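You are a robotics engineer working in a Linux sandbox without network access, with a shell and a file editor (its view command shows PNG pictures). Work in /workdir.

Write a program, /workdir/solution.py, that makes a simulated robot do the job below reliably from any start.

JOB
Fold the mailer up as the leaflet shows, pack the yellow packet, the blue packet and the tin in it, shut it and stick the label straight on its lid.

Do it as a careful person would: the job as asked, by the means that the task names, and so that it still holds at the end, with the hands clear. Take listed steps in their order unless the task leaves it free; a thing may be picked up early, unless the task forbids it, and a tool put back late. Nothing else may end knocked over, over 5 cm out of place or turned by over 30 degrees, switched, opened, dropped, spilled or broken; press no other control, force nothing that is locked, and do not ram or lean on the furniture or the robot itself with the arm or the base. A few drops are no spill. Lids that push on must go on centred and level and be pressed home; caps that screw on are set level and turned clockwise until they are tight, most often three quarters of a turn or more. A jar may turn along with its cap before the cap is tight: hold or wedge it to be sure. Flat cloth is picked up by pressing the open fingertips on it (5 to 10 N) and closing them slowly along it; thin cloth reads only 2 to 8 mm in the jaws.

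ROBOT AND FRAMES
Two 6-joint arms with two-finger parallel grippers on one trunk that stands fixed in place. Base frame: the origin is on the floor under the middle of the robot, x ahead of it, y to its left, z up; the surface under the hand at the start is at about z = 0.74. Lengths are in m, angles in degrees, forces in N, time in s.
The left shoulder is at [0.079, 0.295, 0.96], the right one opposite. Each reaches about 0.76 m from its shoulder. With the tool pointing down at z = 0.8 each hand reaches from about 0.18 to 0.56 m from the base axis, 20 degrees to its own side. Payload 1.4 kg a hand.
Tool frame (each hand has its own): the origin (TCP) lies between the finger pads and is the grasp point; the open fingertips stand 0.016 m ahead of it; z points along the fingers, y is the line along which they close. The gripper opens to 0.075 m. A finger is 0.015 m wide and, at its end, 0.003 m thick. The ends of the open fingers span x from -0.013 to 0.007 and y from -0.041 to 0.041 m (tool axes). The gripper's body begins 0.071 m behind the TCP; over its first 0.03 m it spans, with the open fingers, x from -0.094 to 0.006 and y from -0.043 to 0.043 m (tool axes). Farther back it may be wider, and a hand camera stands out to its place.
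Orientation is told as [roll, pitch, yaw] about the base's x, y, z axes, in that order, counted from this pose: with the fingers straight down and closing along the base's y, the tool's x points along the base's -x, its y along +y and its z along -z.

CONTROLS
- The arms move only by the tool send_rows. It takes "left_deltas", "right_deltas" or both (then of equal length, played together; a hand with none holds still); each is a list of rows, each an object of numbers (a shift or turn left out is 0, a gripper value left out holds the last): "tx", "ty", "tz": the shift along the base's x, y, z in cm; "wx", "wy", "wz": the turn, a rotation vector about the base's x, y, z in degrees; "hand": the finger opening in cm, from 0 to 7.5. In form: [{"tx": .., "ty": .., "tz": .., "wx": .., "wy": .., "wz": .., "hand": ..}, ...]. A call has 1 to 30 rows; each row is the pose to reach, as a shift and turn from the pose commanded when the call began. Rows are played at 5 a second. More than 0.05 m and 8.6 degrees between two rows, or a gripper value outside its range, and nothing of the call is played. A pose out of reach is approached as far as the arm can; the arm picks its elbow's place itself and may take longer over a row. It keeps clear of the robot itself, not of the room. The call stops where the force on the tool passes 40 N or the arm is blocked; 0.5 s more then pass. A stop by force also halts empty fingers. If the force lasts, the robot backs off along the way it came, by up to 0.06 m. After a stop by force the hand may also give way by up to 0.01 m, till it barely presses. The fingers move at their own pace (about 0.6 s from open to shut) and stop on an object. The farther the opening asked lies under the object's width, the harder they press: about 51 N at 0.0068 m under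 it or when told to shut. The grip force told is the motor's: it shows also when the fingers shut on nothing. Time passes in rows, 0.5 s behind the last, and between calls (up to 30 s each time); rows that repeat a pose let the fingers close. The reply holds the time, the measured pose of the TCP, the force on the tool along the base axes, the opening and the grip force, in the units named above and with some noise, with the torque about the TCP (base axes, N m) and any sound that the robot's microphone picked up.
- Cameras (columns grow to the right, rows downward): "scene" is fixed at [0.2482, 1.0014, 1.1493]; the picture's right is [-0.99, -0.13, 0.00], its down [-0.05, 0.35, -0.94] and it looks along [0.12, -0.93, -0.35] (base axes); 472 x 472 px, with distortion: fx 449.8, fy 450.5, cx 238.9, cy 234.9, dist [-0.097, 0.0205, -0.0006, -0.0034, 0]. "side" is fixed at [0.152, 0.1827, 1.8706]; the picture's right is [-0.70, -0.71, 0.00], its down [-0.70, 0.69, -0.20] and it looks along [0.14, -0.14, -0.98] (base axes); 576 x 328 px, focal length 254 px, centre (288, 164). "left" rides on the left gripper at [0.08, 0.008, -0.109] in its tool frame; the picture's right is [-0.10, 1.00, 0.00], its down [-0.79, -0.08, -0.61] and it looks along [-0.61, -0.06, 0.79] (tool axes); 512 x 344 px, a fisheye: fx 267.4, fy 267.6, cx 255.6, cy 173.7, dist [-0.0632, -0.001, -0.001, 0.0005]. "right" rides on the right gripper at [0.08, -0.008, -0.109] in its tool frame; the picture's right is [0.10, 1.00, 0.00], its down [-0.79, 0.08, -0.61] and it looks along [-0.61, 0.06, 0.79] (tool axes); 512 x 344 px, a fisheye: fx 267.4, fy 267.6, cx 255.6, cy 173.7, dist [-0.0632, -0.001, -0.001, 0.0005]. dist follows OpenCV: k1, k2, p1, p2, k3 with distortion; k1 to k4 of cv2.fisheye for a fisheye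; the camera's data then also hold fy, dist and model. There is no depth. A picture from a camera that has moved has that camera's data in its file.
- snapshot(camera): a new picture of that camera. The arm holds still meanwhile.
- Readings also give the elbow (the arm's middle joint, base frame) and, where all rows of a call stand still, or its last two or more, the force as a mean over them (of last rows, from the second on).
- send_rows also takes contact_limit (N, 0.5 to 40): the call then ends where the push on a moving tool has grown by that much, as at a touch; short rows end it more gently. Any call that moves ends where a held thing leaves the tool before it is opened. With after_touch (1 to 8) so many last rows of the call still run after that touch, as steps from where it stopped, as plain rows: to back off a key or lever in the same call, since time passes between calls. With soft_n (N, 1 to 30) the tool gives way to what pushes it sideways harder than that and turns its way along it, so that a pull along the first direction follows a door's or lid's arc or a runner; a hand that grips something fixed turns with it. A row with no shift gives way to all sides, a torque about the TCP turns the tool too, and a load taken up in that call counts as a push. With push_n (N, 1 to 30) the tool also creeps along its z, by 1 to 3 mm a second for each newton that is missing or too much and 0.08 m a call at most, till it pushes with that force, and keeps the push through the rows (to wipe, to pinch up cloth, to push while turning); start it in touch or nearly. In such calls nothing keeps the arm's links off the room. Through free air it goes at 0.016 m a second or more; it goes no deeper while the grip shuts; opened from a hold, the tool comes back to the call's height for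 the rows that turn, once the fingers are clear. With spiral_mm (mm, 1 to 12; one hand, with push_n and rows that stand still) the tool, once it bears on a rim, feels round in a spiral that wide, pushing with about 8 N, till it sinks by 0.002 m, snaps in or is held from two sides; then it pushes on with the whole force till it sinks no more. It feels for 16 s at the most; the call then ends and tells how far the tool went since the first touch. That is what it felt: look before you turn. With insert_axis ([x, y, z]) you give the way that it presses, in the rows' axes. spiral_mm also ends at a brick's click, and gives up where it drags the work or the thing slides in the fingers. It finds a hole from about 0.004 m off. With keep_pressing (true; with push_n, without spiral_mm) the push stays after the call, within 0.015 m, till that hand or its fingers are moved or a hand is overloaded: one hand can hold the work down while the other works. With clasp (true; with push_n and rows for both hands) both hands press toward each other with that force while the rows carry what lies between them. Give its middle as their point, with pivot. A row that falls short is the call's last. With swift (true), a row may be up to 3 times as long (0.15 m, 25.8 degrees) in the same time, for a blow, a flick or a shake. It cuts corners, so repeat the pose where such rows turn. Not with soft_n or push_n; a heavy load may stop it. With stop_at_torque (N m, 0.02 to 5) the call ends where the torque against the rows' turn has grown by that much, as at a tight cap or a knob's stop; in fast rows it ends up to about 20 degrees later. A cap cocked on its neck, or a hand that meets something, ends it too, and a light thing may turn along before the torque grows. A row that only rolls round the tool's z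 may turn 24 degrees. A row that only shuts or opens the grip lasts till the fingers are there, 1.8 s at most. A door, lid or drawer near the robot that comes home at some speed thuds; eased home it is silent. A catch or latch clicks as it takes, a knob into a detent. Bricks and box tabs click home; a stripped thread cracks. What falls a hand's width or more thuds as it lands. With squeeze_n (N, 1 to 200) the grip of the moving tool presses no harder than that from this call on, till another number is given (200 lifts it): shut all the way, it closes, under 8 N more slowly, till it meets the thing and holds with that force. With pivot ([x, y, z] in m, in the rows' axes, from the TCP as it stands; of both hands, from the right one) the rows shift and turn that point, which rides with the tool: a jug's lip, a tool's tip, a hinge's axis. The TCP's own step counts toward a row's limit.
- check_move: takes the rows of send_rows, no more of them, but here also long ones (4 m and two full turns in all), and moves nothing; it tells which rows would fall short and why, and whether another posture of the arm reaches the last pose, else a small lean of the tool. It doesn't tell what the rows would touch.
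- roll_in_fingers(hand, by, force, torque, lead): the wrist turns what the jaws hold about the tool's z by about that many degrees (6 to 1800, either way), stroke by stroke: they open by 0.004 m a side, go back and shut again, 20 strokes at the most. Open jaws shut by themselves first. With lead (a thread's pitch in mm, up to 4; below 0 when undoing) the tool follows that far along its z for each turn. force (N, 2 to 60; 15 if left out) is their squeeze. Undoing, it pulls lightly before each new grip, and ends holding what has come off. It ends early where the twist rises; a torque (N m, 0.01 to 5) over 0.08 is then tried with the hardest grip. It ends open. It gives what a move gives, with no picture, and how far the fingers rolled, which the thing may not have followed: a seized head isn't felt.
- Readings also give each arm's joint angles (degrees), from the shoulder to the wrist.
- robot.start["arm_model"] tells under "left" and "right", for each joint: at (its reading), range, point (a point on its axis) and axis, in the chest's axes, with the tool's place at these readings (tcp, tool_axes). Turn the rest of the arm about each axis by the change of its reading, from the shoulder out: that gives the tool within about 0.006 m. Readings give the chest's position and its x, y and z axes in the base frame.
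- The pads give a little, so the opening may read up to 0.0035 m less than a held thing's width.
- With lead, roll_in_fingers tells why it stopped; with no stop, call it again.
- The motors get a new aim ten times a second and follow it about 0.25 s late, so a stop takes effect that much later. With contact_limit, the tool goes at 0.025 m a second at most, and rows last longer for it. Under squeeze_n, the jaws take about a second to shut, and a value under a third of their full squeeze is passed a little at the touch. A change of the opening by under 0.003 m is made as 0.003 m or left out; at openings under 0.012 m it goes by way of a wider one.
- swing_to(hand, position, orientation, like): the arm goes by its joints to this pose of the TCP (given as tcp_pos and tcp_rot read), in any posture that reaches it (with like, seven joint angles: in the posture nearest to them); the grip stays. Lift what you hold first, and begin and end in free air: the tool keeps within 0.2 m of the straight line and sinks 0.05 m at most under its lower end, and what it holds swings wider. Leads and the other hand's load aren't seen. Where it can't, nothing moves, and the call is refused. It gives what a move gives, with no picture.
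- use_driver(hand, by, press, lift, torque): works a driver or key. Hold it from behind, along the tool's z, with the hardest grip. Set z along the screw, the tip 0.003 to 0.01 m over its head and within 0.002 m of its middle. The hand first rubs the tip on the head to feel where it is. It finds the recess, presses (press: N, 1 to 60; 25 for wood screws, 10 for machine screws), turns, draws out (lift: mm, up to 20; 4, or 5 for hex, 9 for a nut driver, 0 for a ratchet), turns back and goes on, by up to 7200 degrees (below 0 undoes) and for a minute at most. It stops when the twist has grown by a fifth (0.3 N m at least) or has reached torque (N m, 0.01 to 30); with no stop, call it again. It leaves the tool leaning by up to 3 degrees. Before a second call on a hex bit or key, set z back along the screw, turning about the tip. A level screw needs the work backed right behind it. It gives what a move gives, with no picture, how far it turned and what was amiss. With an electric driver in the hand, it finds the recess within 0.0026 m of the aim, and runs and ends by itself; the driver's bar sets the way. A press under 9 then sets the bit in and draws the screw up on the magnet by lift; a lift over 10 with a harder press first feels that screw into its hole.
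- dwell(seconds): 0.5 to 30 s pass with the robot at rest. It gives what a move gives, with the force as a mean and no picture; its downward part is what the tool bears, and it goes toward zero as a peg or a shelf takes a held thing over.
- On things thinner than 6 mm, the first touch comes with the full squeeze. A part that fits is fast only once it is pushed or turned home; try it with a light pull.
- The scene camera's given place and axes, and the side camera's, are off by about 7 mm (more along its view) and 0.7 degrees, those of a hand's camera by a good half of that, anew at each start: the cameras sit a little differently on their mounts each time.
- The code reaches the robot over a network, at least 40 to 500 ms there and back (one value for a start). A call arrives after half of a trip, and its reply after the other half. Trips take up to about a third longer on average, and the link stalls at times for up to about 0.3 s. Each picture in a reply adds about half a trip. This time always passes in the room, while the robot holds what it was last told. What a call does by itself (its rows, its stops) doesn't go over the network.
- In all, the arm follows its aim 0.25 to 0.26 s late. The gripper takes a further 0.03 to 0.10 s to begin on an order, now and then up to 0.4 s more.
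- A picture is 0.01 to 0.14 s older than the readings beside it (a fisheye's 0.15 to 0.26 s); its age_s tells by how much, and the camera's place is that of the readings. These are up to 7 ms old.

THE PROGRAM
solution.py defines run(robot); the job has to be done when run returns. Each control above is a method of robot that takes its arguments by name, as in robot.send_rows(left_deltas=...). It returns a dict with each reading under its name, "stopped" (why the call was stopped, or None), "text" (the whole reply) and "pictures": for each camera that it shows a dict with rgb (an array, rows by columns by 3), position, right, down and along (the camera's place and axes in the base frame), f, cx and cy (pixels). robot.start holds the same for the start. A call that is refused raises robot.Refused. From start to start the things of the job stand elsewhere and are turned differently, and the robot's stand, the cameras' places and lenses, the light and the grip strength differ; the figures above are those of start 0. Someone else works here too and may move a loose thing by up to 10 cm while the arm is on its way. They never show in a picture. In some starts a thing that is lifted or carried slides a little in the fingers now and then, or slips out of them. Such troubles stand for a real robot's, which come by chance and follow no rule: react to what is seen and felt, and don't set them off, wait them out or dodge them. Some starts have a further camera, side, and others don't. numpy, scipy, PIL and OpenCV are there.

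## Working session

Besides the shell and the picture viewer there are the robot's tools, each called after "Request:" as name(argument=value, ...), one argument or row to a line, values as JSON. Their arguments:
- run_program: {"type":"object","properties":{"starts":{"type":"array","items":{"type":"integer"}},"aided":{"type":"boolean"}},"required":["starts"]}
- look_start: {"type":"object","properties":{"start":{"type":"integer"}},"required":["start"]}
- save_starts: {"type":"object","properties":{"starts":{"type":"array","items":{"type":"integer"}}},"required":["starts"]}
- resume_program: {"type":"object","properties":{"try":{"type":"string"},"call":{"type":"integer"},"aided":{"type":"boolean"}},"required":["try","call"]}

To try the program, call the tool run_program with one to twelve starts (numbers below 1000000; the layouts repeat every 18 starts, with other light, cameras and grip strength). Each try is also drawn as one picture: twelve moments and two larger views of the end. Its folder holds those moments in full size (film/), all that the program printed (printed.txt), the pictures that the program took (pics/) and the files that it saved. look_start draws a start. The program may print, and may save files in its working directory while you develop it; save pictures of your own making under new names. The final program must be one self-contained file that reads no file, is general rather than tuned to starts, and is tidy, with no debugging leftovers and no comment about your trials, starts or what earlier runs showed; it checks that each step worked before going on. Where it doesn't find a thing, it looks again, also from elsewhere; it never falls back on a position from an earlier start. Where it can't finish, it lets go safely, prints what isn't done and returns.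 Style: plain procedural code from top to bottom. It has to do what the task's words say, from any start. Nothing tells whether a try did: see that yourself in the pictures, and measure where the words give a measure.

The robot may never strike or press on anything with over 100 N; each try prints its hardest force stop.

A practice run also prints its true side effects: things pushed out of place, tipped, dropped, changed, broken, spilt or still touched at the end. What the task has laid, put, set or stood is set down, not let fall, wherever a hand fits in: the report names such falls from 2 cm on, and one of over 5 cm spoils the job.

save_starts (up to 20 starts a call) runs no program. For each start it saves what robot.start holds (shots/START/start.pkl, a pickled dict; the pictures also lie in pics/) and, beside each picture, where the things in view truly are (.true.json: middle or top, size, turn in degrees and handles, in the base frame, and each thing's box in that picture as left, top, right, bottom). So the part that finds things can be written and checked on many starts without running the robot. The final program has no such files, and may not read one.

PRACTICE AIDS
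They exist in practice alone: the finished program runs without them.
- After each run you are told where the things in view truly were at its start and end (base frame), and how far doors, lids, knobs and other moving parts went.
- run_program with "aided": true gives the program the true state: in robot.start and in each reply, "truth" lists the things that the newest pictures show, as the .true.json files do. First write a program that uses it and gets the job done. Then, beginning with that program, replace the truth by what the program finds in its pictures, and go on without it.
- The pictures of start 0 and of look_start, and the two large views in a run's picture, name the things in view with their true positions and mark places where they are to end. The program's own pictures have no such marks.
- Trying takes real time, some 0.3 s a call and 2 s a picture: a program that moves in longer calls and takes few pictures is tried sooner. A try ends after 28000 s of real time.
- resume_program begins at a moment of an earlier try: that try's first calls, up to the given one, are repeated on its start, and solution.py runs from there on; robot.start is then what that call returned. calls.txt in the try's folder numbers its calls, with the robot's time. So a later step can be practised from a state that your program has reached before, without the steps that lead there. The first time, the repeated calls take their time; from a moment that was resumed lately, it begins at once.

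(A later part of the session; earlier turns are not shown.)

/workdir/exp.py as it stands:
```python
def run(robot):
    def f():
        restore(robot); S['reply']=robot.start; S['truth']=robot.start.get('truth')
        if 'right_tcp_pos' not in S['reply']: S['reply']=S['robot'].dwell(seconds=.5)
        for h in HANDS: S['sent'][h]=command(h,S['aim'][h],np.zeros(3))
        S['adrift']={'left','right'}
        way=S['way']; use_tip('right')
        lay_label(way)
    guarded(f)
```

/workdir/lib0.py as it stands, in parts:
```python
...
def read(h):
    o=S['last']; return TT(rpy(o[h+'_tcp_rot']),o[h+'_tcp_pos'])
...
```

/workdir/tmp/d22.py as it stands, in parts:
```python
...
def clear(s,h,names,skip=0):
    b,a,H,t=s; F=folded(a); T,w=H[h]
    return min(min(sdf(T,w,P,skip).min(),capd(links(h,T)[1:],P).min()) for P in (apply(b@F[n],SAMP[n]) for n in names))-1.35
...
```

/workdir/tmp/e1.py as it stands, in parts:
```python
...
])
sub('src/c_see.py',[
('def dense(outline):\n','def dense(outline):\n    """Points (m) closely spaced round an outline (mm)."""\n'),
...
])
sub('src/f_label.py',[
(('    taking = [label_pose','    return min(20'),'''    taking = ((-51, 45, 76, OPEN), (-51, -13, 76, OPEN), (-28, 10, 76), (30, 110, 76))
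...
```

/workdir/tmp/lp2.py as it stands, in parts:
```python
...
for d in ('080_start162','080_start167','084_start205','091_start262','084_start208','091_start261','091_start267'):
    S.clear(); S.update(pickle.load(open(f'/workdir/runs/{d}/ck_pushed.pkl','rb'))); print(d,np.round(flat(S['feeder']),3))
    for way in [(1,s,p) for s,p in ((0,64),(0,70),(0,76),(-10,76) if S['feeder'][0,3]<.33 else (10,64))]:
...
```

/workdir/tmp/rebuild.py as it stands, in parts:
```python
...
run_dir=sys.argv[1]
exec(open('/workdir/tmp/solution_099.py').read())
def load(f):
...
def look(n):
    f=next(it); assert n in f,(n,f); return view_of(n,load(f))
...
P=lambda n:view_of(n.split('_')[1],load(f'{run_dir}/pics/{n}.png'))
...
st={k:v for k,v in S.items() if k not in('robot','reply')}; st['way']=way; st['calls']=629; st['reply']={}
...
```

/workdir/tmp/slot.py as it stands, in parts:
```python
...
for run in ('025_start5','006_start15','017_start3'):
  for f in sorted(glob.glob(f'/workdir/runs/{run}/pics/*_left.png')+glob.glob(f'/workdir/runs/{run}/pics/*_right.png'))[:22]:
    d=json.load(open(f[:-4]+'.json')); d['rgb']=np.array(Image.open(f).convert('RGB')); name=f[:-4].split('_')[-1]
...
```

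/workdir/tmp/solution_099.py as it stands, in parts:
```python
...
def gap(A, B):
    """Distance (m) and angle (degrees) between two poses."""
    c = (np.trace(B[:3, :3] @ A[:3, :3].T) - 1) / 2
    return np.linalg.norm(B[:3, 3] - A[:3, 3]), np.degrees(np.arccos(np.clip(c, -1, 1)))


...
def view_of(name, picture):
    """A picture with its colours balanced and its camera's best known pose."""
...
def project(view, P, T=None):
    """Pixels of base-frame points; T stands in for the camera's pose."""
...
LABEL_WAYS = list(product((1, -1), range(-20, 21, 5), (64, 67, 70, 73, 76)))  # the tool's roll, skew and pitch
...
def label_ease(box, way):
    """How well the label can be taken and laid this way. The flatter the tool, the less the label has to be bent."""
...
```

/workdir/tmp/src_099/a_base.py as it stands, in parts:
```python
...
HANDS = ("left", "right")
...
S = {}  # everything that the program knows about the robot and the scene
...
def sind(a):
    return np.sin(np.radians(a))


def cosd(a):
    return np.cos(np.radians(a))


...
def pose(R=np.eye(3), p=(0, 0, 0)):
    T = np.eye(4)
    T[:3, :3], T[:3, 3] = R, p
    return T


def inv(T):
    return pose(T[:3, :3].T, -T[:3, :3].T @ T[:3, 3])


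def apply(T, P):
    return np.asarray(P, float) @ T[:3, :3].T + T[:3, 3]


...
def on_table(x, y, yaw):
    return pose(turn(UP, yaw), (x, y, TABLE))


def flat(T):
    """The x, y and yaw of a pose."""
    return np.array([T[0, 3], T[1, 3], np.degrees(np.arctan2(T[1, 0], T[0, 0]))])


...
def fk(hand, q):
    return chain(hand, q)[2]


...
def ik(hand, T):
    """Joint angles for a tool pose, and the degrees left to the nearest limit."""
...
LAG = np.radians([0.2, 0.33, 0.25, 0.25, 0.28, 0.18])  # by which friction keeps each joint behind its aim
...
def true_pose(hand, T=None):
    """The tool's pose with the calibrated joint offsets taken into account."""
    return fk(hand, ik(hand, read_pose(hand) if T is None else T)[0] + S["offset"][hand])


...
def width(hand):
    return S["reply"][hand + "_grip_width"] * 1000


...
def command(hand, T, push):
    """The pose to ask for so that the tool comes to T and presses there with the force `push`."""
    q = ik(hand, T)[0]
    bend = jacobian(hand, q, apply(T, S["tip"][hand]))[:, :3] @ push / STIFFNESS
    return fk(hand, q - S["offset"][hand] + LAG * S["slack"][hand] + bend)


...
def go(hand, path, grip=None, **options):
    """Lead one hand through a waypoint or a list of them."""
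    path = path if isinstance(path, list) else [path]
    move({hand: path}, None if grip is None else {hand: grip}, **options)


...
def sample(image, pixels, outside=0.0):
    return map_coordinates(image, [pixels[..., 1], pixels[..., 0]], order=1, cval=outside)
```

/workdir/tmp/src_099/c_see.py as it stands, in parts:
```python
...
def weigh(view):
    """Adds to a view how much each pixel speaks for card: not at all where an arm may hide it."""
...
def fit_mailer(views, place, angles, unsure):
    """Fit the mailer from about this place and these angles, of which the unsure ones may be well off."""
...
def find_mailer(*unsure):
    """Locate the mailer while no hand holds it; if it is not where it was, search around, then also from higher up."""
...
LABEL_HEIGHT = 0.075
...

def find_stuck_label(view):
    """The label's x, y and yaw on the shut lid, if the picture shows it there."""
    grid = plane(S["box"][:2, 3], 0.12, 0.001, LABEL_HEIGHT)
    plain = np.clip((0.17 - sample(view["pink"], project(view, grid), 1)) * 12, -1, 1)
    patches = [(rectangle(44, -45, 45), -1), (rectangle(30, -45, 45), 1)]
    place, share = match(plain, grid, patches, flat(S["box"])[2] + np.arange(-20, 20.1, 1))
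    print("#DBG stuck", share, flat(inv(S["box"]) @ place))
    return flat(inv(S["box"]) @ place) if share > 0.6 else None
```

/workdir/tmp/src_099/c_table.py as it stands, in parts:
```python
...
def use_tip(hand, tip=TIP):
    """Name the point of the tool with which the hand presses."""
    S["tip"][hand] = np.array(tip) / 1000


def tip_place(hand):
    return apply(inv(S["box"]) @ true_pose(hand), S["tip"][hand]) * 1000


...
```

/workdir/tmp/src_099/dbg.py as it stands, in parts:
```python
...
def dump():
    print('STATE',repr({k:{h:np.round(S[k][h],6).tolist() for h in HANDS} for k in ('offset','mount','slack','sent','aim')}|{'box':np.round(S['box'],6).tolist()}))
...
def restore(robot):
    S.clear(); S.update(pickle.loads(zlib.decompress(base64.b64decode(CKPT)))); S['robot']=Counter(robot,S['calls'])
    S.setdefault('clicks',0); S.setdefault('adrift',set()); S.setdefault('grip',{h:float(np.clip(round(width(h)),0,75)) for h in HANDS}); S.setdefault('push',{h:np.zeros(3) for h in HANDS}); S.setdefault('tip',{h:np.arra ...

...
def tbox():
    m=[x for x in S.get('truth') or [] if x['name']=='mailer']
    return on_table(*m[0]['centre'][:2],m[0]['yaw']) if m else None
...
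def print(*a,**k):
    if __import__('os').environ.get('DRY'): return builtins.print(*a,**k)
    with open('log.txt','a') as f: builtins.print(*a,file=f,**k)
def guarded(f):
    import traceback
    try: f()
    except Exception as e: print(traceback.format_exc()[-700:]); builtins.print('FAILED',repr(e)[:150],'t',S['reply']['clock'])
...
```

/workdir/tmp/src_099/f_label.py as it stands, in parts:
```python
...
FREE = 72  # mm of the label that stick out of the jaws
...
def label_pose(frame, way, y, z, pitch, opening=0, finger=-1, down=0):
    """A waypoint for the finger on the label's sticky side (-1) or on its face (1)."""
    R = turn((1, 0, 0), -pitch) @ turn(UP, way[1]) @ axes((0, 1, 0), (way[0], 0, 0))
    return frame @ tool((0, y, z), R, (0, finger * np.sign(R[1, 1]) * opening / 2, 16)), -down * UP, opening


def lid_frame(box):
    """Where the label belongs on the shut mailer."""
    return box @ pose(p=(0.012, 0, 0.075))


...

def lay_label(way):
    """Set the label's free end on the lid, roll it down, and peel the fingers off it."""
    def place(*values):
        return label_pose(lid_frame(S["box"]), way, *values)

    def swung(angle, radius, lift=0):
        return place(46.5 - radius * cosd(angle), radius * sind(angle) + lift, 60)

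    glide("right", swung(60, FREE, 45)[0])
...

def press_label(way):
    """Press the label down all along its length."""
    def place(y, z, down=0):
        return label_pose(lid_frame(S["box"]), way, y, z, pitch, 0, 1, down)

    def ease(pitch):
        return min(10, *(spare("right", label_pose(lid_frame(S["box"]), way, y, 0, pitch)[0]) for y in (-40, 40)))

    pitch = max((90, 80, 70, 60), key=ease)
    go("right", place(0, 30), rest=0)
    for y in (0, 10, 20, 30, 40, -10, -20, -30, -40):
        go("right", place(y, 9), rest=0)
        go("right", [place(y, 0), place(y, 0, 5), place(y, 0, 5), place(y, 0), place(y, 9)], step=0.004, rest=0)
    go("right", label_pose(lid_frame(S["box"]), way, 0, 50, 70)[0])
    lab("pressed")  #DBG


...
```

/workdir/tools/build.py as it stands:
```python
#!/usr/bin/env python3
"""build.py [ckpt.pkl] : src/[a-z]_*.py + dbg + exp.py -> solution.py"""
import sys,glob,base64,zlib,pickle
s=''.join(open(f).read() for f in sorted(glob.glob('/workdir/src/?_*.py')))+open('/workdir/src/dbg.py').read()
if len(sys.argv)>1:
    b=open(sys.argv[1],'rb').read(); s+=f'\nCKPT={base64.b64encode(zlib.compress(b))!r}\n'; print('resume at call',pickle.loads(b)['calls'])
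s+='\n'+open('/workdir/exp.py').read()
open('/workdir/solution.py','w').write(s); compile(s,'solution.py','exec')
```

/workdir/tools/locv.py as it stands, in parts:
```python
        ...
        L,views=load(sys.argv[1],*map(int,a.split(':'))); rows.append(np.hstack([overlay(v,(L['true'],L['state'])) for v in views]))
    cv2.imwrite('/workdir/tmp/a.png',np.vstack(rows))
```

Request:
resume_program(
  try="100_start335",
  call=629,
  aided=true,
)

```text
start 335: the program ran to its end; ended at 1095 s after 28 calls; force stops 0; side effects: none; picture: runs/102_start335/film.png
truly, at the start (base frame, m): mailer middle [0.533, -0.013, 0.741], turned 61.0 degrees; packet middle [0.494, 0.351, 0.748], turned 68.0 degrees; mailer inside top [0.53, -0.011, 0.743], turned 61.0 degrees; packet middle [0.715, 0.333, 0.748], turned 73.0 degrees; tin middle [0.676, 0.487, 0.748], turned 86.0 degrees; label middle [0.467, -0.322, 0.815], turned -115.0 degrees; label feeder middle [0.502, -0.339, 0.777], turned -115.0 degrees; mailer left inner wall middle [0.433, -0.193, 0.741], turned to 0.0 degrees (shut 90.0, open 0.0); mailer left wall top middle [0.452, -0.159, 0.741], turned to 0.0 degrees (shut 90.0, open 0.0); mailer left outer wall middle [0.471, -0.124, 0.741], turned to -0.0 degrees (shut 90.0, open 0.0); mailer left back ear middle [0.401, -0.067, 0.741], turned to 0.0 degrees (shut 90.0, open 0.0); mailer left front ear middle [0.557, -0.154, 0.741], turned to -0.0 degrees (shut 90.0, open 0.0)
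truly, at the end (base frame, m): mailer middle [0.432, -0.064, 0.741], turned -84.0 degrees; label middle [0.435, -0.077, 0.814], turned -84.0 degrees; mailer lid middle [0.432, -0.064, 0.812], turned to 91.5 degrees (shut 90.0, open 0.0); mailer front wall middle [0.378, -0.07, 0.778], turned to 89.3 degrees (shut 90.0, open 0.0); mailer tuck flap middle [0.381, -0.07, 0.777], turned to 88.1 degrees (shut 90.0, open 0.0); mailer right wall top middle [0.442, -0.151, 0.815], turned to 88.5 degrees (shut 90.0, open 0.0); mailer right lid wing middle [0.442, -0.14, 0.785], turned to 97.1 degrees (shut 90.0, open 0.0); mailer right inner wall middle [0.441, -0.148, 0.779], turned to 90.9 degrees (shut 90.0, open 0.0); mailer left wall top middle [0.423, 0.023, 0.815], turned to 88.4 degrees (shut 90.0, open 0.0); mailer right outer wall middle [0.442, -0.155, 0.778], turned to 89.6 degrees (shut 90.0, open 0.0); mailer back wall middle [0.485, -0.058, 0.778], turned to 91.0 degrees (shut 90.0, open 0.0); mailer left inner wall middle [0.423, 0.019, 0.779], turned to 91.1 degrees (shut 90.0, open 0.0); mailer left outer wall middle [0.422, 0.026, 0.778], turned to 89.6 degrees (shut 90.0, open 0.0); label feeder middle [0.502, -0.339, 0.777], turned -115.0 degrees
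truly, parts that move: mailer left inner wall turns from 90 (shut) to 0 (open) degrees: 0 at the start, 0 to 91.1 on the way, 91.1 at the end; mailer left wall top turns from 90 (shut) to 0 (open) degrees: 0 at the start, 0 to 88.4 on the way, 88.4 at the end; mailer left outer wall turns from 90 (shut) to 0 (open) degrees: -0 at the start, -0 to 89.6 on the way, 89.6 at the end; mailer left back ear turns from 90 (shut) to 0 (open) degrees: 0 at the start, 0 to 0 on the way, 0 at the end; mailer left front ear turns from 90 (shut) to 0 (open) degrees: -0 at the start, -0 to -0 on the way, -0 at the end; mailer lid turns from 90 (shut) to 0 (open) degrees: 91.4 at the start, 90.9 to 91.5 on the way, 91.5 at the end; mailer right wall top turns from 90 (shut) to 0 (open) degrees: 88.6 at the start, 88.5 to 88.6 on the way, 88.5 at the end; mailer right lid wing turns from 90 (shut) to 0 (open) degrees: 97.1 at the start, 97.1 to 97.1 on the way, 97.1 at the end
```

```bash
cd /workdir; cat runs/102_start335/log.txt | cut -c1-220
```

```text
#DBG anchored right [-0.1105 -0.3765 -0.2787]
LOC 1 t1065 share 0.93 doubt 1.5 moved -9,1,0 err -8.4,8.0,0.1 t0 
label above t1066 w0.30 [0.451, -0.073, 0.877] [ 10.  23. 137.] yaw -83.0/-82 tilt 64 [0.837, 0.917]
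label laid t1073 w0.30 [0.438, -0.077, 0.827] [12.  9. 87.] yaw -83.0/-82 tilt 5 [0.813, 0.84]
L3 laid w0 near -21,10 far -21,10 box 0 lab 9,87
L3 tacked w0 near -22,8 far -21,9 box 0 lab 9,86
L3 opened w30 near -24,9 far 6,9 box -1 lab 13,88
L3 down w44 near -22,10 far 22,5 box -2 lab 15,88
L3 down w30 near -22,-0 far 8,-3 box -2 lab 16,88
L3 peeled w75 near -59,2 far 16,-3 box 5 lab 3,74
label lifted t1094 w75.00 [0.435, -0.077, 0.814] [13.  2. 74.] yaw -84.0/-84 tilt 3 [0.813, 0.816]
L3 lifted w75 near -67,38 far 8,38 box 5 lab 2,74
```

```bash
cd /workdir; cat > tmp/exp_lab.py <<'E'
def lab(tag): pass
def lab3(tag,way):
    t=[x for x in S.get('truth') or [] if x['name']=='label']; B=tbox()
    if B is None or not t: return print('none',tag)
    S.setdefault('b0',B)
    R=inv(lid_frame(S['box']))@true_pose('right'); w=width('right'); sg=np.sign(R[1,1])
    n,f=(apply(R,(0,k*sg*w/2000,.016))*1000 for k in(-1,1))
    print('L3',tag,'t%.1f w%.0f near %.0f,%.0f far %.0f,%.0f box %.0f lab %.0f,%.0f'%(S['reply']['clock'],w,*n[1:],*f[1:],(inv(S['b0'])@B)[1,3]*1000,*(apply(inv(B),t[0]['centre'])*1000)[1:]),t[0]['tilt'],np.round(np.array(t[0]['foot_top_z'])*1000-815))
def prepare(robot):
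    global glide,find_mailer
    restore(robot); S['reply']=robot.start; S['truth']=robot.start.get('truth'); way=S['way']; use_tip('right')
    W=label_pose(lid_frame(S['box']),way,46.5-FREE*cosd(60),FREE*sind(60)+45,60)[0]
    T0=label_pose(S['feeder'],way,25,110,way[2])[0]
    S['slack']['right']=np.clip((ik('right',W)[0]-ik('right',T0)[0])/(.5*LAG),-1,1)
    S['aim']['right']=W
    for h in HANDS: S['sent'][h]=command(h,S['aim'][h],np.zeros(3))
    glide=find_mailer=lambda *a,**k:None
    return way
E
cat tmp/exp_lab.py > exp.py; cat >> exp.py <<'E'
def run(robot):
    guarded(lambda:lay_label(prepare(robot)))
E
python3 tools/build.py tmp/ck335.pkl
```

```text
resume at call 629
```

Request:
resume_program(
  try="100_start335",
  call=629,
  aided=true,
)

```text
start 335: the program ran to its end; ended at 1090 s after 13 calls; force stops 0; side effects: none; picture: runs/103_start335/film.png
truly, at the start (base frame, m): mailer middle [0.533, -0.013, 0.741], turned 61.0 degrees; packet middle [0.494, 0.351, 0.748], turned 68.0 degrees; mailer inside top [0.53, -0.011, 0.743], turned 61.0 degrees; packet middle [0.715, 0.333, 0.748], turned 73.0 degrees; tin middle [0.676, 0.487, 0.748], turned 86.0 degrees; label middle [0.467, -0.322, 0.815], turned -115.0 degrees; label feeder middle [0.502, -0.339, 0.777], turned -115.0 degrees; mailer left inner wall middle [0.433, -0.193, 0.741], turned to 0.0 degrees (shut 90.0, open 0.0); mailer left wall top middle [0.452, -0.159, 0.741], turned to 0.0 degrees (shut 90.0, open 0.0); mailer left outer wall middle [0.471, -0.124, 0.741], turned to -0.0 degrees (shut 90.0, open 0.0); mailer left back ear middle [0.401, -0.067, 0.741], turned to 0.0 degrees (shut 90.0, open 0.0); mailer left front ear middle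 [0.557, -0.154, 0.741], turned to -0.0 degrees (shut 90.0, open 0.0)
truly, at the end (base frame, m): mailer middle [0.426, -0.067, 0.741], turned -83.0 degrees; label middle [0.43, -0.079, 0.814], turned -83.0 degrees; mailer lid middle [0.427, -0.067, 0.812], turned to 91.5 degrees (shut 90.0, open 0.0); mailer right wall top middle [0.437, -0.154, 0.815], turned to 88.5 degrees (shut 90.0, open 0.0); mailer front wall middle [0.372, -0.074, 0.778], turned to 89.3 degrees (shut 90.0, open 0.0); mailer tuck flap middle [0.375, -0.074, 0.777], turned to 88.1 degrees (shut 90.0, open 0.0); mailer right lid wing middle [0.438, -0.143, 0.785], turned to 97.1 degrees (shut 90.0, open 0.0); mailer left wall top middle [0.415, 0.02, 0.815], turned to 88.3 degrees (shut 90.0, open 0.0); mailer right inner wall middle [0.437, -0.151, 0.779], turned to 90.9 degrees (shut 90.0, open 0.0); mailer back wall middle [0.479, -0.061, 0.778], turned to 91.0 degrees (shut 90.0, open 0.0); mailer right outer wall middle [0.438, -0.158, 0.778], turned to 89.6 degrees (shut 90.0, open 0.0); mailer left inner wall middle [0.416, 0.016, 0.779], turned to 91.1 degrees (shut 90.0, open 0.0); mailer left outer wall middle [0.415, 0.023, 0.778], turned to 89.6 degrees (shut 90.0, open 0.0); label feeder middle [0.502, -0.339, 0.777], turned -115.0 degrees
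truly, parts that move: mailer left inner wall turns from 90 (shut) to 0 (open) degrees: 0 at the start, 0 to 91.1 on the way, 91.1 at the end; mailer left wall top turns from 90 (shut) to 0 (open) degrees: 0 at the start, 0 to 88.4 on the way, 88.3 at the end; mailer left outer wall turns from 90 (shut) to 0 (open) degrees: -0 at the start, -0 to 89.6 on the way, 89.6 at the end; mailer left back ear turns from 90 (shut) to 0 (open) degrees: 0 at the start, 0 to 0 on the way, 0 at the end; mailer left front ear turns from 90 (shut) to 0 (open) degrees: -0 at the start, -0 to -0 on the way, -0 at the end; mailer lid turns from 90 (shut) to 0 (open) degrees: 91.4 at the start, 90.7 to 91.5 on the way, 91.5 at the end; mailer right wall top turns from 90 (shut) to 0 (open) degrees: 88.6 at the start, 88.5 to 88.6 on the way, 88.5 at the end; mailer right lid wing turns from 90 (shut) to 0 (open) degrees: 97.1 at the start, 97.1 to 97.1 on the way, 97.1 at the end
```

```bash
cd /workdir; cat runs/103_start335/log.txt | cut -c1-220; tail -14 runs/103_start335/calls.txt
```

```text
L3 laid t1070.0 w0 near -22,12 far -22,12 box 0 lab 9,89 2 [ 0. 27.]
L3 tacked t1072.2 w0 near -23,9 far -23,9 box -1 lab 9,86 3 [-2. 25.]
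L3 opened t1074.4 w30 near -22,12 far 8,12 box -7 lab 16,89 2 [-2. 29.]
L3 down t1078.9 w44 near -22,13 far 22,9 box -8 lab 17,88 3 [-2. 29.]
L3 down t1083.5 w30 near -23,1 far 7,-2 box -8 lab 17,88 3 [-2. 29.]
L3 peeled t1087.5 w75 near -60,2 far 15,-2 box -0 lab 2,74 3 [-3.  1.]
L3 lifted t1090.3 w75 near -68,41 far 7,41 box -1 lab 3,74 3 [-3.  1.]
629 1062.5 s snapshot
630 1063.3 s send_rows
631 1066.0 s send_rows
632 1070.0 s send_rows
633 1072.2 s send_rows
634 1074.4 s send_rows
635 1075.6 s send_rows
636 1077.6 s send_rows
637 1078.9 s send_rows
638 1080.1 s send_rows
639 1082.1 s send_rows
640 1083.5 s send_rows
641 1087.5 s send_rows
642 1090.3 s send_rows
```

```bash
cd /workdir; for r in runs/093_start270 runs/094_start286 runs/09[5-8]*; do if grep -q "^L3" $r/log.txt 2>/dev/null || [[ $r == *270 || $r == *286 ]]; then echo == $r; grep -E "^(L3|label (laid|lifted))|stuck" $r/log.txt | sed -E 's/\[0\.[0-9]+, -?0\.[0-9]+, 0\.[0-9]+\]//' | cut -c1-90 | (if [[ $r == *270 || $r == *286 ]]; then cat; else grep -E "L3 (tacked|opened|lifted)" | sed 's/L3 //' | tr '\n' '|'; echo; fi); fi; done | cut -c1-230 | head -90
```

```text
== runs/093_start270
label laid t946 w0.40  [19. 10. 87.] yaw -82.0/-81 tilt 2 [0.814, 0.841]
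label lifted t964 w74.90  [16. 16. 75.] yaw -82.0/-82 tilt 3 [0.813, 0.817]
#DBG stuck 0.91301125 [ 0.0137  0.0253 -1.    ]
== runs/094_start286
label laid t979 w0.30  [12.  5. 90.] yaw -79.0/-79 tilt 10 [0.814, 0.846]
L3 laid w0 near -23,9 far -23,10 box 0 lab 5,90
L3 opened w30 near -22,10 far 8,10 box -2 lab 21,92
L3 down w45 near -23,9 far 22,5 box -2 lab 24,83
L3 down w30 near -23,1 far 7,-2 box -1 lab 23,82
L3 peeled w75 near -59,3 far 16,-2 box 9 lab 21,76
label lifted t998 w74.90  [11. 21. 76.] yaw -79.0/-79 tilt 3 [0.814, 0.817]
L3 lifted w75 near -67,40 far 7,39 box 9 lab 21,76
#DBG stuck 0.8765971 [0.0145 0.0292 0.    ]
== runs/098_start270
label laid t932 w0.40  [19.  7. 88.] yaw -80.0/-80 tilt 3 [0.814, 0.842]
L3 laid w0 near -21,9 far -20,9 box 0 lab 7,88
L3 tacked w0 near -22,6 far -22,6 box -1 lab 7,86
L3 opened w30 near -22,6 far 8,6 box 1 lab 10,88
L3 down w44 near -22,11 far 22,7 box 1 lab 11,88
L3 down w30 near -21,2 far 8,-1 box 1 lab 12,88
L3 peeled w75 near -58,3 far 16,-1 box 9 lab -0,75
label lifted t954 w74.50  [19. -0. 75.] yaw -81.0/-81 tilt 3 [0.813, 0.816]
L3 lifted w74 near -68,38 far 6,37 box 9 lab -0,75
#DBG stuck 0.95922256 [0.0226 0.003  1.    ]
== runs/098_start286
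label laid t1014 w0.30  [13. 12. 88.] yaw -78.0/-79 tilt 4 [0.814, 0.841]
L3 laid w0 near -20,10 far -20,11 box 0 lab 12,88
L3 tacked w0 near -22,8 far -21,8 box -1 lab 12,86
L3 opened w30 near -21,8 far 8,8 box -3 lab 17,89
L3 down w44 near -22,11 far 22,7 box -3 lab 17,89
L3 down w29 near -21,1 far 8,-2 box -3 lab 18,88
L3 peeled w75 near -56,2 far 19,-2 box 9 lab 4,74
label lifted t1035 w74.60  [13.  4. 74.] yaw -80.0/-80 tilt 3 [0.812, 0.816]
L3 lifted w75 near -68,37 far 7,37 box 9 lab 4,74
#DBG stuck 0.9708756 [0.025  0.0058 1.    ]
== runs/098_start299
tacked w0 near -24,7 far -23,8 box -1 lab 8,86|opened w30 near -23,8 far 6,8 box -1 lab 11,96|lifted w72 near -66,39 far 6,39 box 6 lab -0,75|
== runs/098_start301
tacked w0 near -22,6 far -22,6 box -1 lab 5,86|opened w30 near -21,5 far 8,6 box 0 lab 10,88|lifted w75 near -67,38 far 8,38 box 7 lab -3,74|
== runs/098_start305
tacked w0 near -22,7 far -22,7 box 0 lab 7,86|opened w30 near -22,7 far 8,7 box -1 lab 11,88|lifted w75 near -69,38 far 6,38 box 8 lab 0,75|
== runs/098_start308
tacked w0 near -22,8 far -22,8 box 0 lab 8,86|opened w30 near -22,8 far 8,8 box 0 lab 12,88|lifted w72 near -65,39 far 7,39 box 9 lab 1,74|
== runs/098_start309
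tacked w0 near -23,7 far -23,7 box -1 lab 5,86|opened w30 near -23,8 far 7,8 box 0 lab 10,88|lifted w75 near -68,38 far 7,38 box 8 lab -2,74|
== runs/098_start312
tacked w0 near -22,8 far -22,8 box 0 lab 8,86|opened w30 near -20,8 far 9,9 box 0 lab 13,88|lifted w75 near -67,39 far 8,39 box 8 lab 1,74|
== runs/098_start314
tacked w0 near -23,7 far -22,8 box -1 lab 8,86|opened w29 near -22,8 far 7,8 box 2 lab 10,88|lifted w75 near -67,38 far 8,38 box 12 lab 1,75|
== runs/098_start317
tacked w0 near -23,5 far -23,5 box -1 lab 4,86|opened w30 near -24,7 far 6,7 box -2 lab 8,88|lifted w75 near -67,37 far 8,37 box 7 lab -2,74|
```

```bash
cd /workdir; cat tmp/exp_lab.py > exp.py; cat >> exp.py <<'E'
def run(robot):
    global lid_frame
    way=prepare(robot)
    lid_frame=lambda box: box @ pose(p=(0.012, 0, 0.0775))
    guarded(lambda:lay_label(way))
E
python3 tools/build.py tmp/ck335.pkl
```

```text
resume at call 629
```

Request:
resume_program(
  try="103_start335",
  call=629,
  aided=true,
)

```text
start 335: the program ran to its end; ended at 1090 s after 13 calls; force stops 0; side effects: none; picture: runs/104_start335/film.png
truly, at the start (base frame, m): mailer middle [0.533, -0.013, 0.741], turned 61.0 degrees; packet middle [0.494, 0.351, 0.748], turned 68.0 degrees; mailer inside top [0.53, -0.011, 0.743], turned 61.0 degrees; packet middle [0.715, 0.333, 0.748], turned 73.0 degrees; tin middle [0.676, 0.487, 0.748], turned 86.0 degrees; label middle [0.467, -0.322, 0.815], turned -115.0 degrees; label feeder middle [0.502, -0.339, 0.777], turned -115.0 degrees; mailer left inner wall middle [0.433, -0.193, 0.741], turned to 0.0 degrees (shut 90.0, open 0.0); mailer left wall top middle [0.452, -0.159, 0.741], turned to 0.0 degrees (shut 90.0,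 open 0.0); mailer left outer wall middle [0.471, -0.124, 0.741], turned to -0.0 degrees (shut 90.0, open 0.0); mailer left back ear middle [0.401, -0.067, 0.741], turned to 0.0 degrees (shut 90.0, open 0.0); mailer left front ear middle [0.557, -0.154, 0.741], turned to -0.0 degrees (shut 90.0, open 0.0)
truly, at the end (base frame, m): mailer middle [0.427, -0.067, 0.741], turned -82.0 degrees; label middle [0.428, -0.078, 0.814], turned -82.0 degrees; mailer lid middle [0.428, -0.067, 0.812], turned to 91.5 degrees (shut 90.0, open 0.0); mailer right wall top middle [0.439, -0.154, 0.815], turned to 88.5 degrees (shut 90.0, open 0.0); mailer front wall middle [0.373, -0.074, 0.778], turned to 89.4 degrees (shut 90.0, open 0.0); mailer tuck flap middle [0.376, -0.074, 0.777], turned to 88.1 degrees (shut 90.0, open 0.0); mailer right lid wing middle [0.44, -0.142, 0.785], turned to 97.1 degrees (shut 90.0, open 0.0); mailer left wall top middle [0.416, 0.02, 0.815], turned to 88.4 degrees (shut 90.0, open 0.0); mailer right inner wall middle [0.438, -0.15, 0.779], turned to 90.9 degrees (shut 90.0, open 0.0); mailer back wall middle [0.48, -0.06, 0.778], turned to 91.0 degrees (shut 90.0, open 0.0); mailer right outer wall middle [0.439, -0.157, 0.778], turned to 89.6 degrees (shut 90.0, open 0.0); mailer left inner wall middle [0.416, 0.016, 0.779], turned to 91.1 degrees (shut 90.0, open 0.0); mailer left outer wall middle [0.415, 0.023, 0.778], turned to 89.6 degrees (shut 90.0, open 0.0); label feeder middle [0.502, -0.339, 0.777], turned -115.0 degrees
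truly, parts that move: mailer left inner wall turns from 90 (shut) to 0 (open) degrees: 0 at the start, 0 to 91.1 on the way, 91.1 at the end; mailer left wall top turns from 90 (shut) to 0 (open) degrees: 0 at the start, 0 to 88.4 on the way, 88.4 at the end; mailer left outer wall turns from 90 (shut) to 0 (open) degrees: -0 at the start, -0 to 89.6 on the way, 89.6 at the end; mailer left back ear turns from 90 (shut) to 0 (open) degrees: 0 at the start, 0 to 0 on the way, 0 at the end; mailer left front ear turns from 90 (shut) to 0 (open) degrees: -0 at the start, -0 to -0 on the way, -0 at the end; mailer lid turns from 90 (shut) to 0 (open) degrees: 91.4 at the start, 91.1 to 91.5 on the way, 91.5 at the end; mailer right wall top turns from 90 (shut) to 0 (open) degrees: 88.6 at the start, 88.5 to 88.6 on the way, 88.5 at the end; mailer right lid wing turns from 90 (shut) to 0 (open) degrees: 97.1 at the start, 97.1 to 97.1 on the way, 97.1 at the end
```

```bash
cd /workdir; cat runs/104_start335/log.txt | cut -c1-220; ls runs/100_start335/film
```

```text
L3 laid t1070.0 w0 near -23,11 far -23,11 box 0 lab 7,89 5 [ 0. 29.]
L3 tacked t1072.2 w0 near -26,6 far -25,7 box -2 lab 8,86 3 [-2. 25.]
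L3 opened t1074.4 w30 near -23,11 far 8,11 box -3 lab 13,90 1 [-1. 30.]
L3 down t1078.8 w44 near -22,12 far 21,8 box -3 lab 14,88 3 [-2. 28.]
L3 down t1083.4 w30 near -23,8 far 7,5 box -3 lab 13,88 3 [-2. 28.]
L3 peeled t1087.4 w75 near -64,1 far 11,-5 box -0 lab -1,74 2 [-3.  1.]
L3 lifted t1090.2 w75 near -67,41 far 8,41 box -0 lab -1,74 2 [-3.  1.]
00_0s.png
01_87s.png
02_253s.png
03_391s.png
04_555s.png
05_618s.png
06_717s.png
07_847s.png
08_918s.png
09_953s.png
10_1018s.png
11_1146s.png
```

```bash
cd /workdir; cp tmp/rebuild.py tmp/rb2.py; sed -i '/pickle.dump/d' tmp/rb2.py; cat >> tmp/rb2.py <<'E'
K=st['box']
for l,r,s in(('659_left','660_right','661_scene'),('675_left','676_right','677_scene')):
    S['aim']={h:fk(h,P(n)['joints']+S['offset'][h]) for h,n in(('left',l),('right',r))}
    fit=fit_mailer([weigh(P(n)) for n in(l,r,s)],flat(K),S['angles'],()); S['box']=on_table(*fit[0][:3]); print(r,flat(inv(K)@S['box'])*[1000,1000,1],fit[2])
for n in('676_right','699_right'):
    print(n,find_stuck_label(P(n))*[1000,1000,1])
E
python3 tmp/rb2.py runs/100_start335 | tail -4
```

```text
660_right [-6.31634848  0.84245279  0.18528802] 0.9381868131868132
676_right [-10.94881071   1.15366252   0.38462113] 0.847009735744089
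676_right [2.22576607e+01 2.10141985e+01 2.87966163e-16]
699_right [2.32472406e+01 2.08702133e+01 2.87966163e-16]
```

```bash
cd /workdir; cat > tmp/op.py <<'E'
import sys,glob,json,pickle,cv2,numpy as np,os
exec(open('/workdir/tmp/solution_099.py').read())
def load(f):
    c=json.load(open(f[:-4]+'.json')); c['rgb']=cv2.imread(f)[:,:,::-1].copy(); return c
out=[]; keep=[]
for r in sorted(glob.glob('runs/09[4-8]_*'))+['runs/102_start335']:
    if not os.path.exists(r+'/log.txt') or 'L3 opened' not in open(r+'/log.txt').read(): continue
    ck=r+'/ck_pushed.pkl' if '102' not in r else 'tmp/ck335.pkl'
    if not os.path.exists(ck): print(r,'no ck'); continue
    S.clear(); S.update(pickle.load(open(ck,'rb')))
    way=max(LABEL_WAYS,key=lambda way:label_ease(S['box'],way))
    W=label_pose(lid_frame(S['box']),way,-22,8,90,30)[0]
    best=[]
    for f in sorted(glob.glob(r+'/pics/*_right.png'))[-22:]:
        v=view_of('right',load(f)); d,a=gap(fk('right',v['joints']+S['offset']['right']),W); best.append((d*1000+a,f,v))
    e,f,v=min(best,key=lambda b:b[0]); print(r,way,'%.1f'%e,f[-13:])
    keep.append((r,v,S['box'].copy(),way))
    im=v['rgb'][:,:,::-1].copy(); L=lid_frame(S['box'])
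    for p in project(v,apply(L,np.array([(x,y,0) for x in(-30,-15,0,15,30) for y in(46,54)])/1000)): cv2.circle(im,tuple(np.round(p).astype(int).tolist()),1,(0,255,0),-1)
    cv2.putText(im,r[5:],(5,15),0,.5,(0,255,255)); out.append(im[:260,60:452])
pickle.dump(keep,open('tmp/opened.pkl','wb'))
out+=[out[0]*0]*(-len(out)%4); cv2.imwrite('tmp/a.png',np.vstack([np.hstack(out[i:i+4]) for i in range(0,len(out),4)]))
E
python3 tmp/op.py
```

```text
runs/094_start284 (1, 0, 64) 3.3 637_right.png
runs/094_start285 (1, 0, 64) 3.0 724_right.png
runs/094_start286 (1, 0, 64) 3.0 622_right.png
runs/094_start287 (1, 0, 64) 2.2 588_right.png
runs/094_start288 (1, 0, 64) 3.1 637_right.png
runs/094_start289 (1, 0, 64) 2.6 611_right.png
runs/094_start292 (-1, 0, 64) 2.7 658_right.png
runs/094_start293 (1, 0, 76) 4.9 590_right.png
runs/094_start295 (1, 0, 76) 3.2 647_right.png
runs/094_start297 (1, 5, 64) 2.8 686_right.png
runs/094_start298 (1, 0, 67) 3.4 616_right.png
runs/098_start270 (1, 0, 64) 1.7 597_right.png
runs/098_start286 (1, 0, 64) 1.6 641_right.png
runs/098_start299 (1, 0, 64) 2.6 659_right.png
runs/098_start301 (1, 0, 64) 3.6 615_right.png
runs/098_start305 (1, 0, 64) 1.6 599_right.png
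runs/098_start308 (1, 0, 64) 1.5 640_right.png
runs/098_start309 (-1, 0, 64) 1.0 644_right.png
runs/098_start312 (1, 0, 64) 3.1 621_right.png
runs/098_start314 (-1, 0, 64) 1.3 674_right.png
runs/098_start317 (1, 0, 64) 3.4 672_right.png
runs/102_start335 (1, 0, 64) 2.9 699_right.png
```

View /workdir/tmp/a.png

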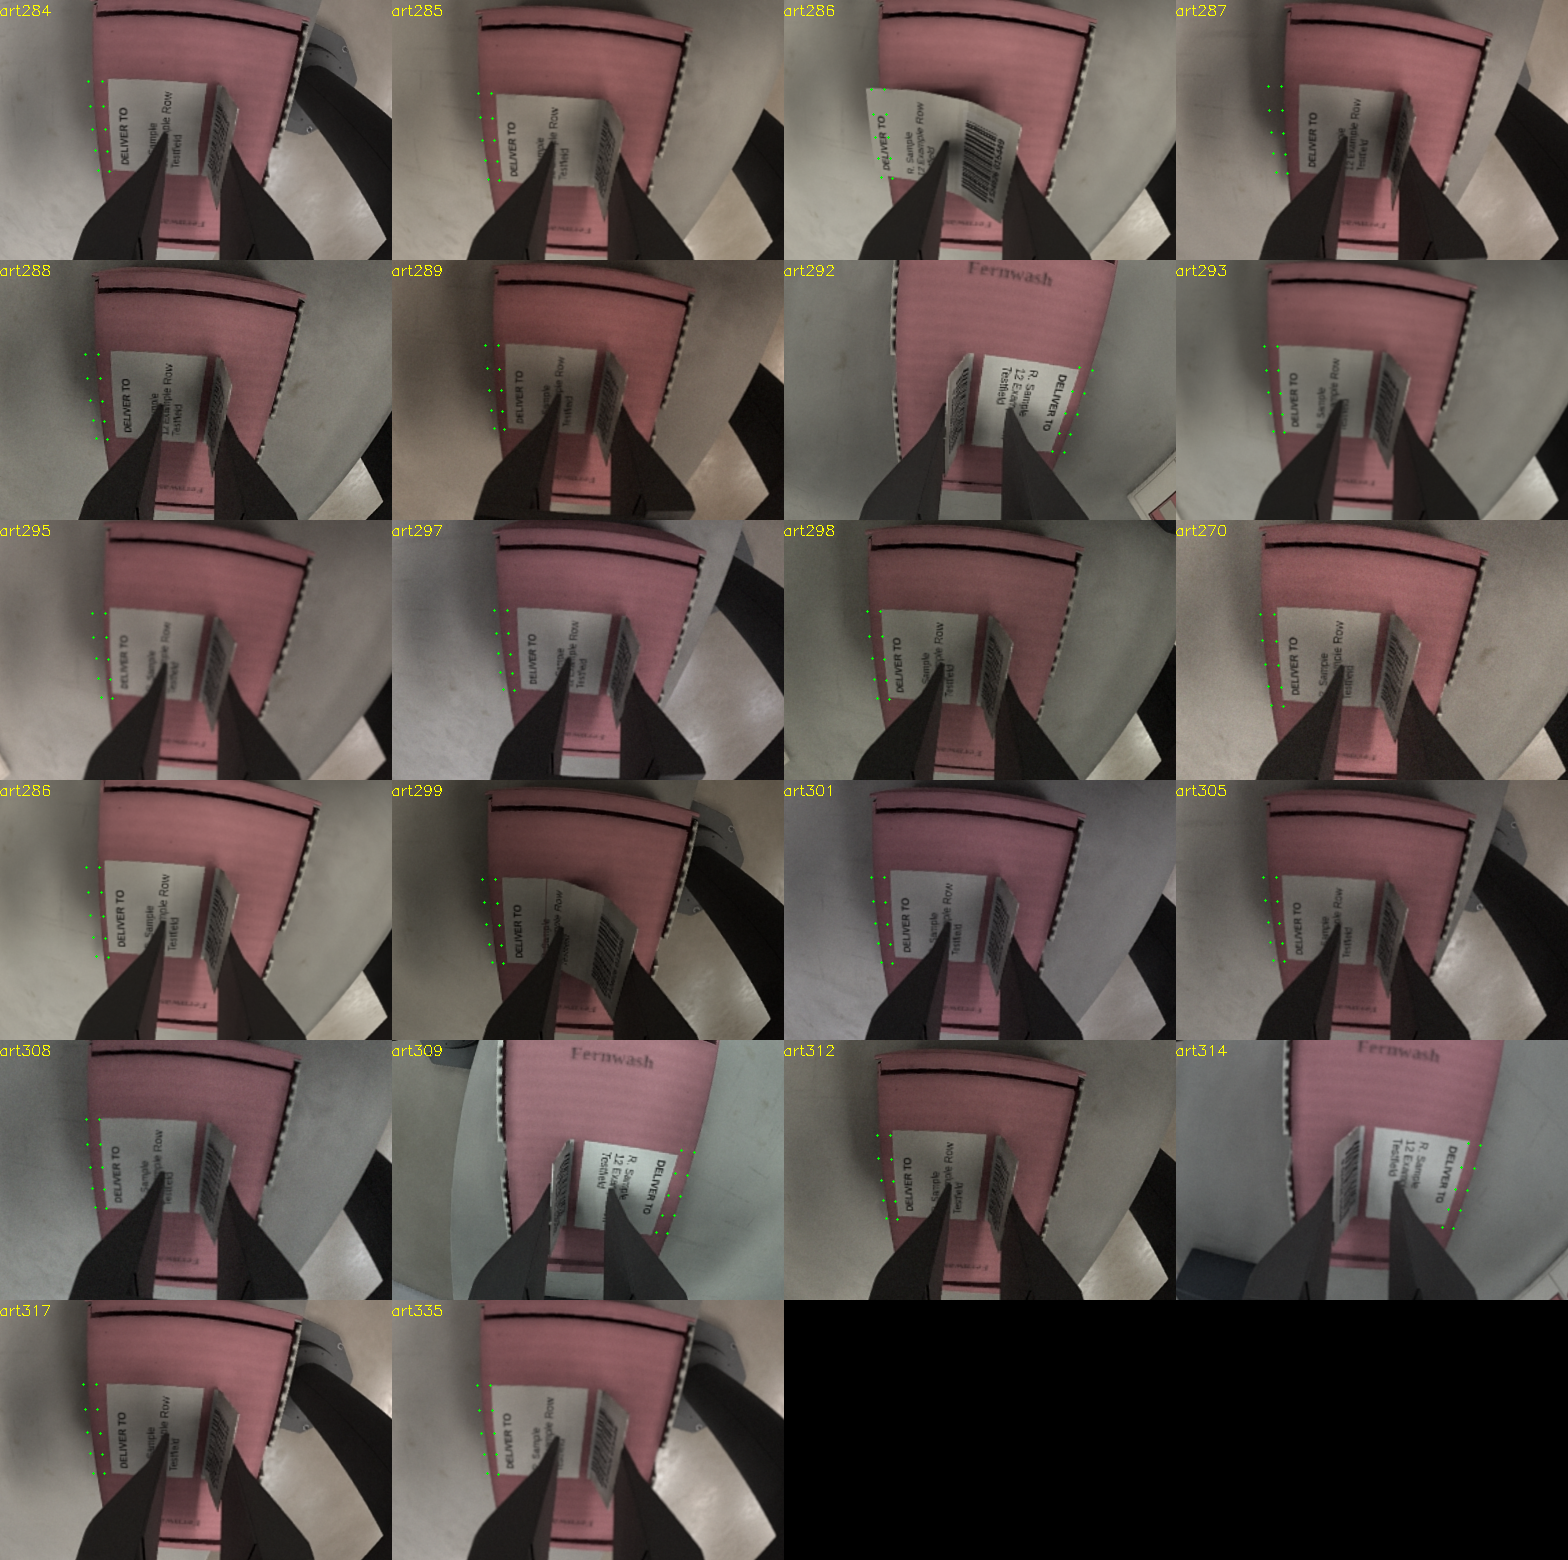

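```bash
cd /workdir; python3 - <<'E'
s=open('src/f_label.py').read()
a=s.index('def lay_label(way):'); b=s.index('def press_label(way):')
new='''def over_lid(way, *values):
    return label_pose(lid_frame(S["box"]), way, *values)


def set_label(way):
    """Set the label's free end on the lid, roll it down and open the jaws. Tells whether that end has stayed put."""
    def swung(angle, radius, lift=0):
        return over_lid(way, 46.5 - radius * cosd(angle), radius * sind(angle) + lift, 60)

    glide("right", swung(60, FREE, 45)[0])
    known = S["box"]
    find_mailer()
    if gap(known, S["box"])[0] < 0.015:  # the earlier pictures were taken from nearer by
        S["box"] = known
    go("right", swung(60, FREE, 25), rest=0)
    lab("above")  #DBG
    go("right", swung(60, FREE, -4), step=0.004)
    rolling = [swung(angle, FREE - less, -less) for angle, less in ((50, 3), (40, 3), (30, 3), (20, 2.5))]
    go("right", rolling + [swung(8, FREE - 3)], step=0.005)
    lab("laid"); lab3("laid", way)  #DBG
    go("right", [over_lid(way, -22, 7, 60, 0, -1, down) for down in (1, 2, 3)], rest=5)  # so that it sticks
    lab3("tacked", way)  #DBG
    height = tip_place("right")[2] - LABEL_HEIGHT * 1000
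    go("right", [over_lid(way, -22, height, 60 + opening, opening) for opening in range(0, 31, 6)], step=0.005, rest=5)
    lab3("opened", way)  #DBG
    return lid_shows_behind_label(look("right"))


def lay_label(way):
    """Lay the label on the lid and peel the fingers off it."""
    def place(*values):
        return over_lid(way, *values)

    for attempt in range(3):
        if attempt:  # it has not stuck and has sprung straight: take it up again
            go("right", [place(-22, 9, 60 + opening, opening) for opening in range(30, -1, -6)], step=0.005, rest=5)
            lab3("regripped", way)  #DBG
            go("right", place(-5, 70, 60), step=0.005, rest=0)
        if set_label(way):
            break
    for y in (22, 8):
        go("right", place(y, 7, 92, y + 22, 1), rest=1)
        go("right", [place(y, 0, 95, y + 22, 1, down) for down in (0, 4, 4, 0)], step=0.004, rest=0)
        go("right", place(y, 7, 95, y + 22, 1) if y > 8 else place(y, 0, 95, y + 22, 1, 4))
        lab3("down", way)  #DBG
    go("right", [place(8, 0, 95, opening, 1, 4) for opening in range(33, 76, 3)])
    lab3("peeled", way)  #DBG
    go("right", [place(8, 0, 95, 75, 1), place(8, 40, 90, 75, 1)], step=0.006)
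    lab("lifted"); lab3("lifted", way)  #DBG


'''
s=s[:a]+new+s[b:]
s=s.replace('''        return label_pose(lid_frame(S["box"]), way, y, z, pitch, 0, 1, down)''','''        return over_lid(way, y, z, pitch, 0, 1, down)''')
s=s.replace('''label_pose(lid_frame(S["box"]), way, y, 0, pitch)[0]''','''over_lid(way, y, 0, pitch)[0]''').replace('''label_pose(lid_frame(S["box"]), way, 0, 50, 70)[0]''','''over_lid(way, 0, 50, 70)[0]''')
open('src/f_label.py','w').write(s)
s=open('src/c_see.py').read()
s=s.replace('''def find_stuck_label(view):''','''def lid_shows_behind_label(view):
    """Whether there is a strip of bare lid between the label's end and the lid's back edge."""
    across = np.array([[(x, y, LABEL_HEIGHT * 1000) for y in np.arange(34, 60, 0.5)] for x in range(0, 25, 4)]) / 1000
    print("#DBG strip", np.median(sample(view["pink"], project(view, apply(S["box"], across))).max(1)))
    return np.median(sample(view["pink"], project(view, apply(S["box"], across))).max(1)) > 0.17


def find_stuck_label(view):''')
open('src/c_see.py','w').write(s)
E
cat > tmp/op2.py <<'E'
import sys,pickle; sys.path.insert(0,'/workdir/tools')
from design import *
for r,v,box,way in pickle.load(open('tmp/opened.pkl','rb')):
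    S['box']=box; print(r[5:],end=' '); lid_shows_behind_label(v)
E
python3 tmp/op2.py
cat tmp/exp_lab.py > exp.py; cat >> exp.py <<'E'
_over,_shows=over_lid,lid_shows_behind_label
N=[0]
def over_lid(way,y,z,pitch,opening=0,finger=-1,down=0):
    if N[0]==0: return _over(way,y,max(z,17),pitch,opening,finger,0)
    return _over(way,y,z,pitch,opening,finger,down)
def lid_shows_behind_label(v):
    N[0]+=1; globals().update(KEEP); return _shows(v)
KEEP=dict(glide=glide,find_mailer=find_mailer)
def run(robot):
    way=prepare(robot)
    guarded(lambda:lay_label(way))
E
python3 tools/build.py tmp/ck335.pkl
```

```text
094_start284 #DBG strip 0.34001163
094_start285 #DBG strip 0.35736436
094_start286 #DBG strip 0.010771677
094_start287 #DBG strip 0.35444665
094_start288 #DBG strip 0.35967806
094_start289 #DBG strip 0.3886151
094_start292 #DBG strip 0.3557021
094_start293 #DBG strip 0.34690592
094_start295 #DBG strip 0.30546662
094_start297 #DBG strip 0.35514832
094_start298 #DBG strip 0.3646702
098_start270 #DBG strip 0.36652046
098_start286 #DBG strip 0.3330017
098_start299 #DBG strip 0.35654706
098_start301 #DBG strip 0.3549381
098_start305 #DBG strip 0.35361996
098_start308 #DBG strip 0.3519576
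098_start309 #DBG strip 0.3541408
098_start312 #DBG strip 0.35576448
098_start314 #DBG strip 0.35595784
098_start317 #DBG strip 0.35745013
102_start335 #DBG strip 0.34516448
resume at call 629
```

Request:
resume_program(
  try="104_start335",
  call=629,
  aided=true,
)

```text
start 335: the program ran to its end; ended at 1091 s after 14 calls; force stops 0; side effects: none; picture: runs/105_start335/film.png
truly, at the start (base frame, m): mailer middle [0.533, -0.013, 0.741], turned 61.0 degrees; packet middle [0.494, 0.351, 0.748], turned 68.0 degrees; mailer inside top [0.53, -0.011, 0.743], turned 61.0 degrees; packet middle [0.715, 0.333, 0.748], turned 73.0 degrees; tin middle [0.676, 0.487, 0.748], turned 86.0 degrees; label middle [0.467, -0.322, 0.815], turned -115.0 degrees; label feeder middle [0.502, -0.339, 0.777], turned -115.0 degrees; mailer left inner wall middle [0.433, -0.193, 0.741], turned to 0.0 degrees (shut 90.0, open 0.0); mailer left wall top middle [0.452, -0.159, 0.741], turned to 0.0 degrees (shut 90.0, open 0.0); mailer left outer wall middle [0.471, -0.124, 0.741], turned to -0.0 degrees (shut 90.0, open 0.0); mailer left back ear middle [0.401, -0.067, 0.741], turned to 0.0 degrees (shut 90.0, open 0.0); mailer left front ear middle [0.557, -0.154, 0.741], turned to -0.0 degrees (shut 90.0, open 0.0)
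truly, at the end (base frame, m): mailer middle [0.423, -0.069, 0.741], turned -82.0 degrees; label middle [0.426, -0.08, 0.814], turned -82.0 degrees; mailer lid middle [0.423, -0.069, 0.812], turned to 91.5 degrees (shut 90.0, open 0.0); mailer right wall top middle [0.434, -0.156, 0.815], turned to 88.5 degrees (shut 90.0, open 0.0); mailer tuck flap middle [0.372, -0.076, 0.777], turned to 88.1 degrees (shut 90.0, open 0.0); mailer front wall middle [0.369, -0.076, 0.778], turned to 89.3 degrees (shut 90.0, open 0.0); mailer right lid wing middle [0.435, -0.144, 0.785], turned to 97.1 degrees (shut 90.0, open 0.0); mailer left wall top middle [0.411, 0.018, 0.815], turned to 88.3 degrees (shut 90.0, open 0.0); mailer right inner wall middle [0.434, -0.152, 0.779], turned to 91.0 degrees (shut 90.0, open 0.0); mailer back wall middle [0.475, -0.061, 0.778], turned to 91.0 degrees (shut 90.0, open 0.0); mailer right outer wall middle [0.435, -0.159, 0.778], turned to 89.6 degrees (shut 90.0, open 0.0); mailer left inner wall middle [0.411, 0.014, 0.779], turned to 91.1 degrees (shut 90.0, open 0.0); mailer left outer wall middle [0.41, 0.021, 0.778], turned to 89.6 degrees (shut 90.0, open 0.0); label feeder middle [0.502, -0.339, 0.777], turned -115.0 degrees
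truly, parts that move: mailer left inner wall turns from 90 (shut) to 0 (open) degrees: 0 at the start, 0 to 91.1 on the way, 91.1 at the end; mailer left wall top turns from 90 (shut) to 0 (open) degrees: 0 at the start, 0 to 88.4 on the way, 88.3 at the end; mailer left outer wall turns from 90 (shut) to 0 (open) degrees: -0 at the start, -0 to 89.6 on the way, 89.6 at the end; mailer left back ear turns from 90 (shut) to 0 (open) degrees: 0 at the start, 0 to 0 on the way, 0 at the end; mailer left front ear turns from 90 (shut) to 0 (open) degrees: -0 at the start, -0 to -0 on the way, -0 at the end; mailer lid turns from 90 (shut) to 0 (open) degrees: 91.4 at the start, 90.6 to 91.5 on the way, 91.5 at the end; mailer right wall top turns from 90 (shut) to 0 (open) degrees: 88.6 at the start, 88.5 to 88.6 on the way, 88.5 at the end; mailer right lid wing turns from 90 (shut) to 0 (open) degrees: 97.1 at the start, 97.1 to 97.1 on the way, 97.1 at the end
```

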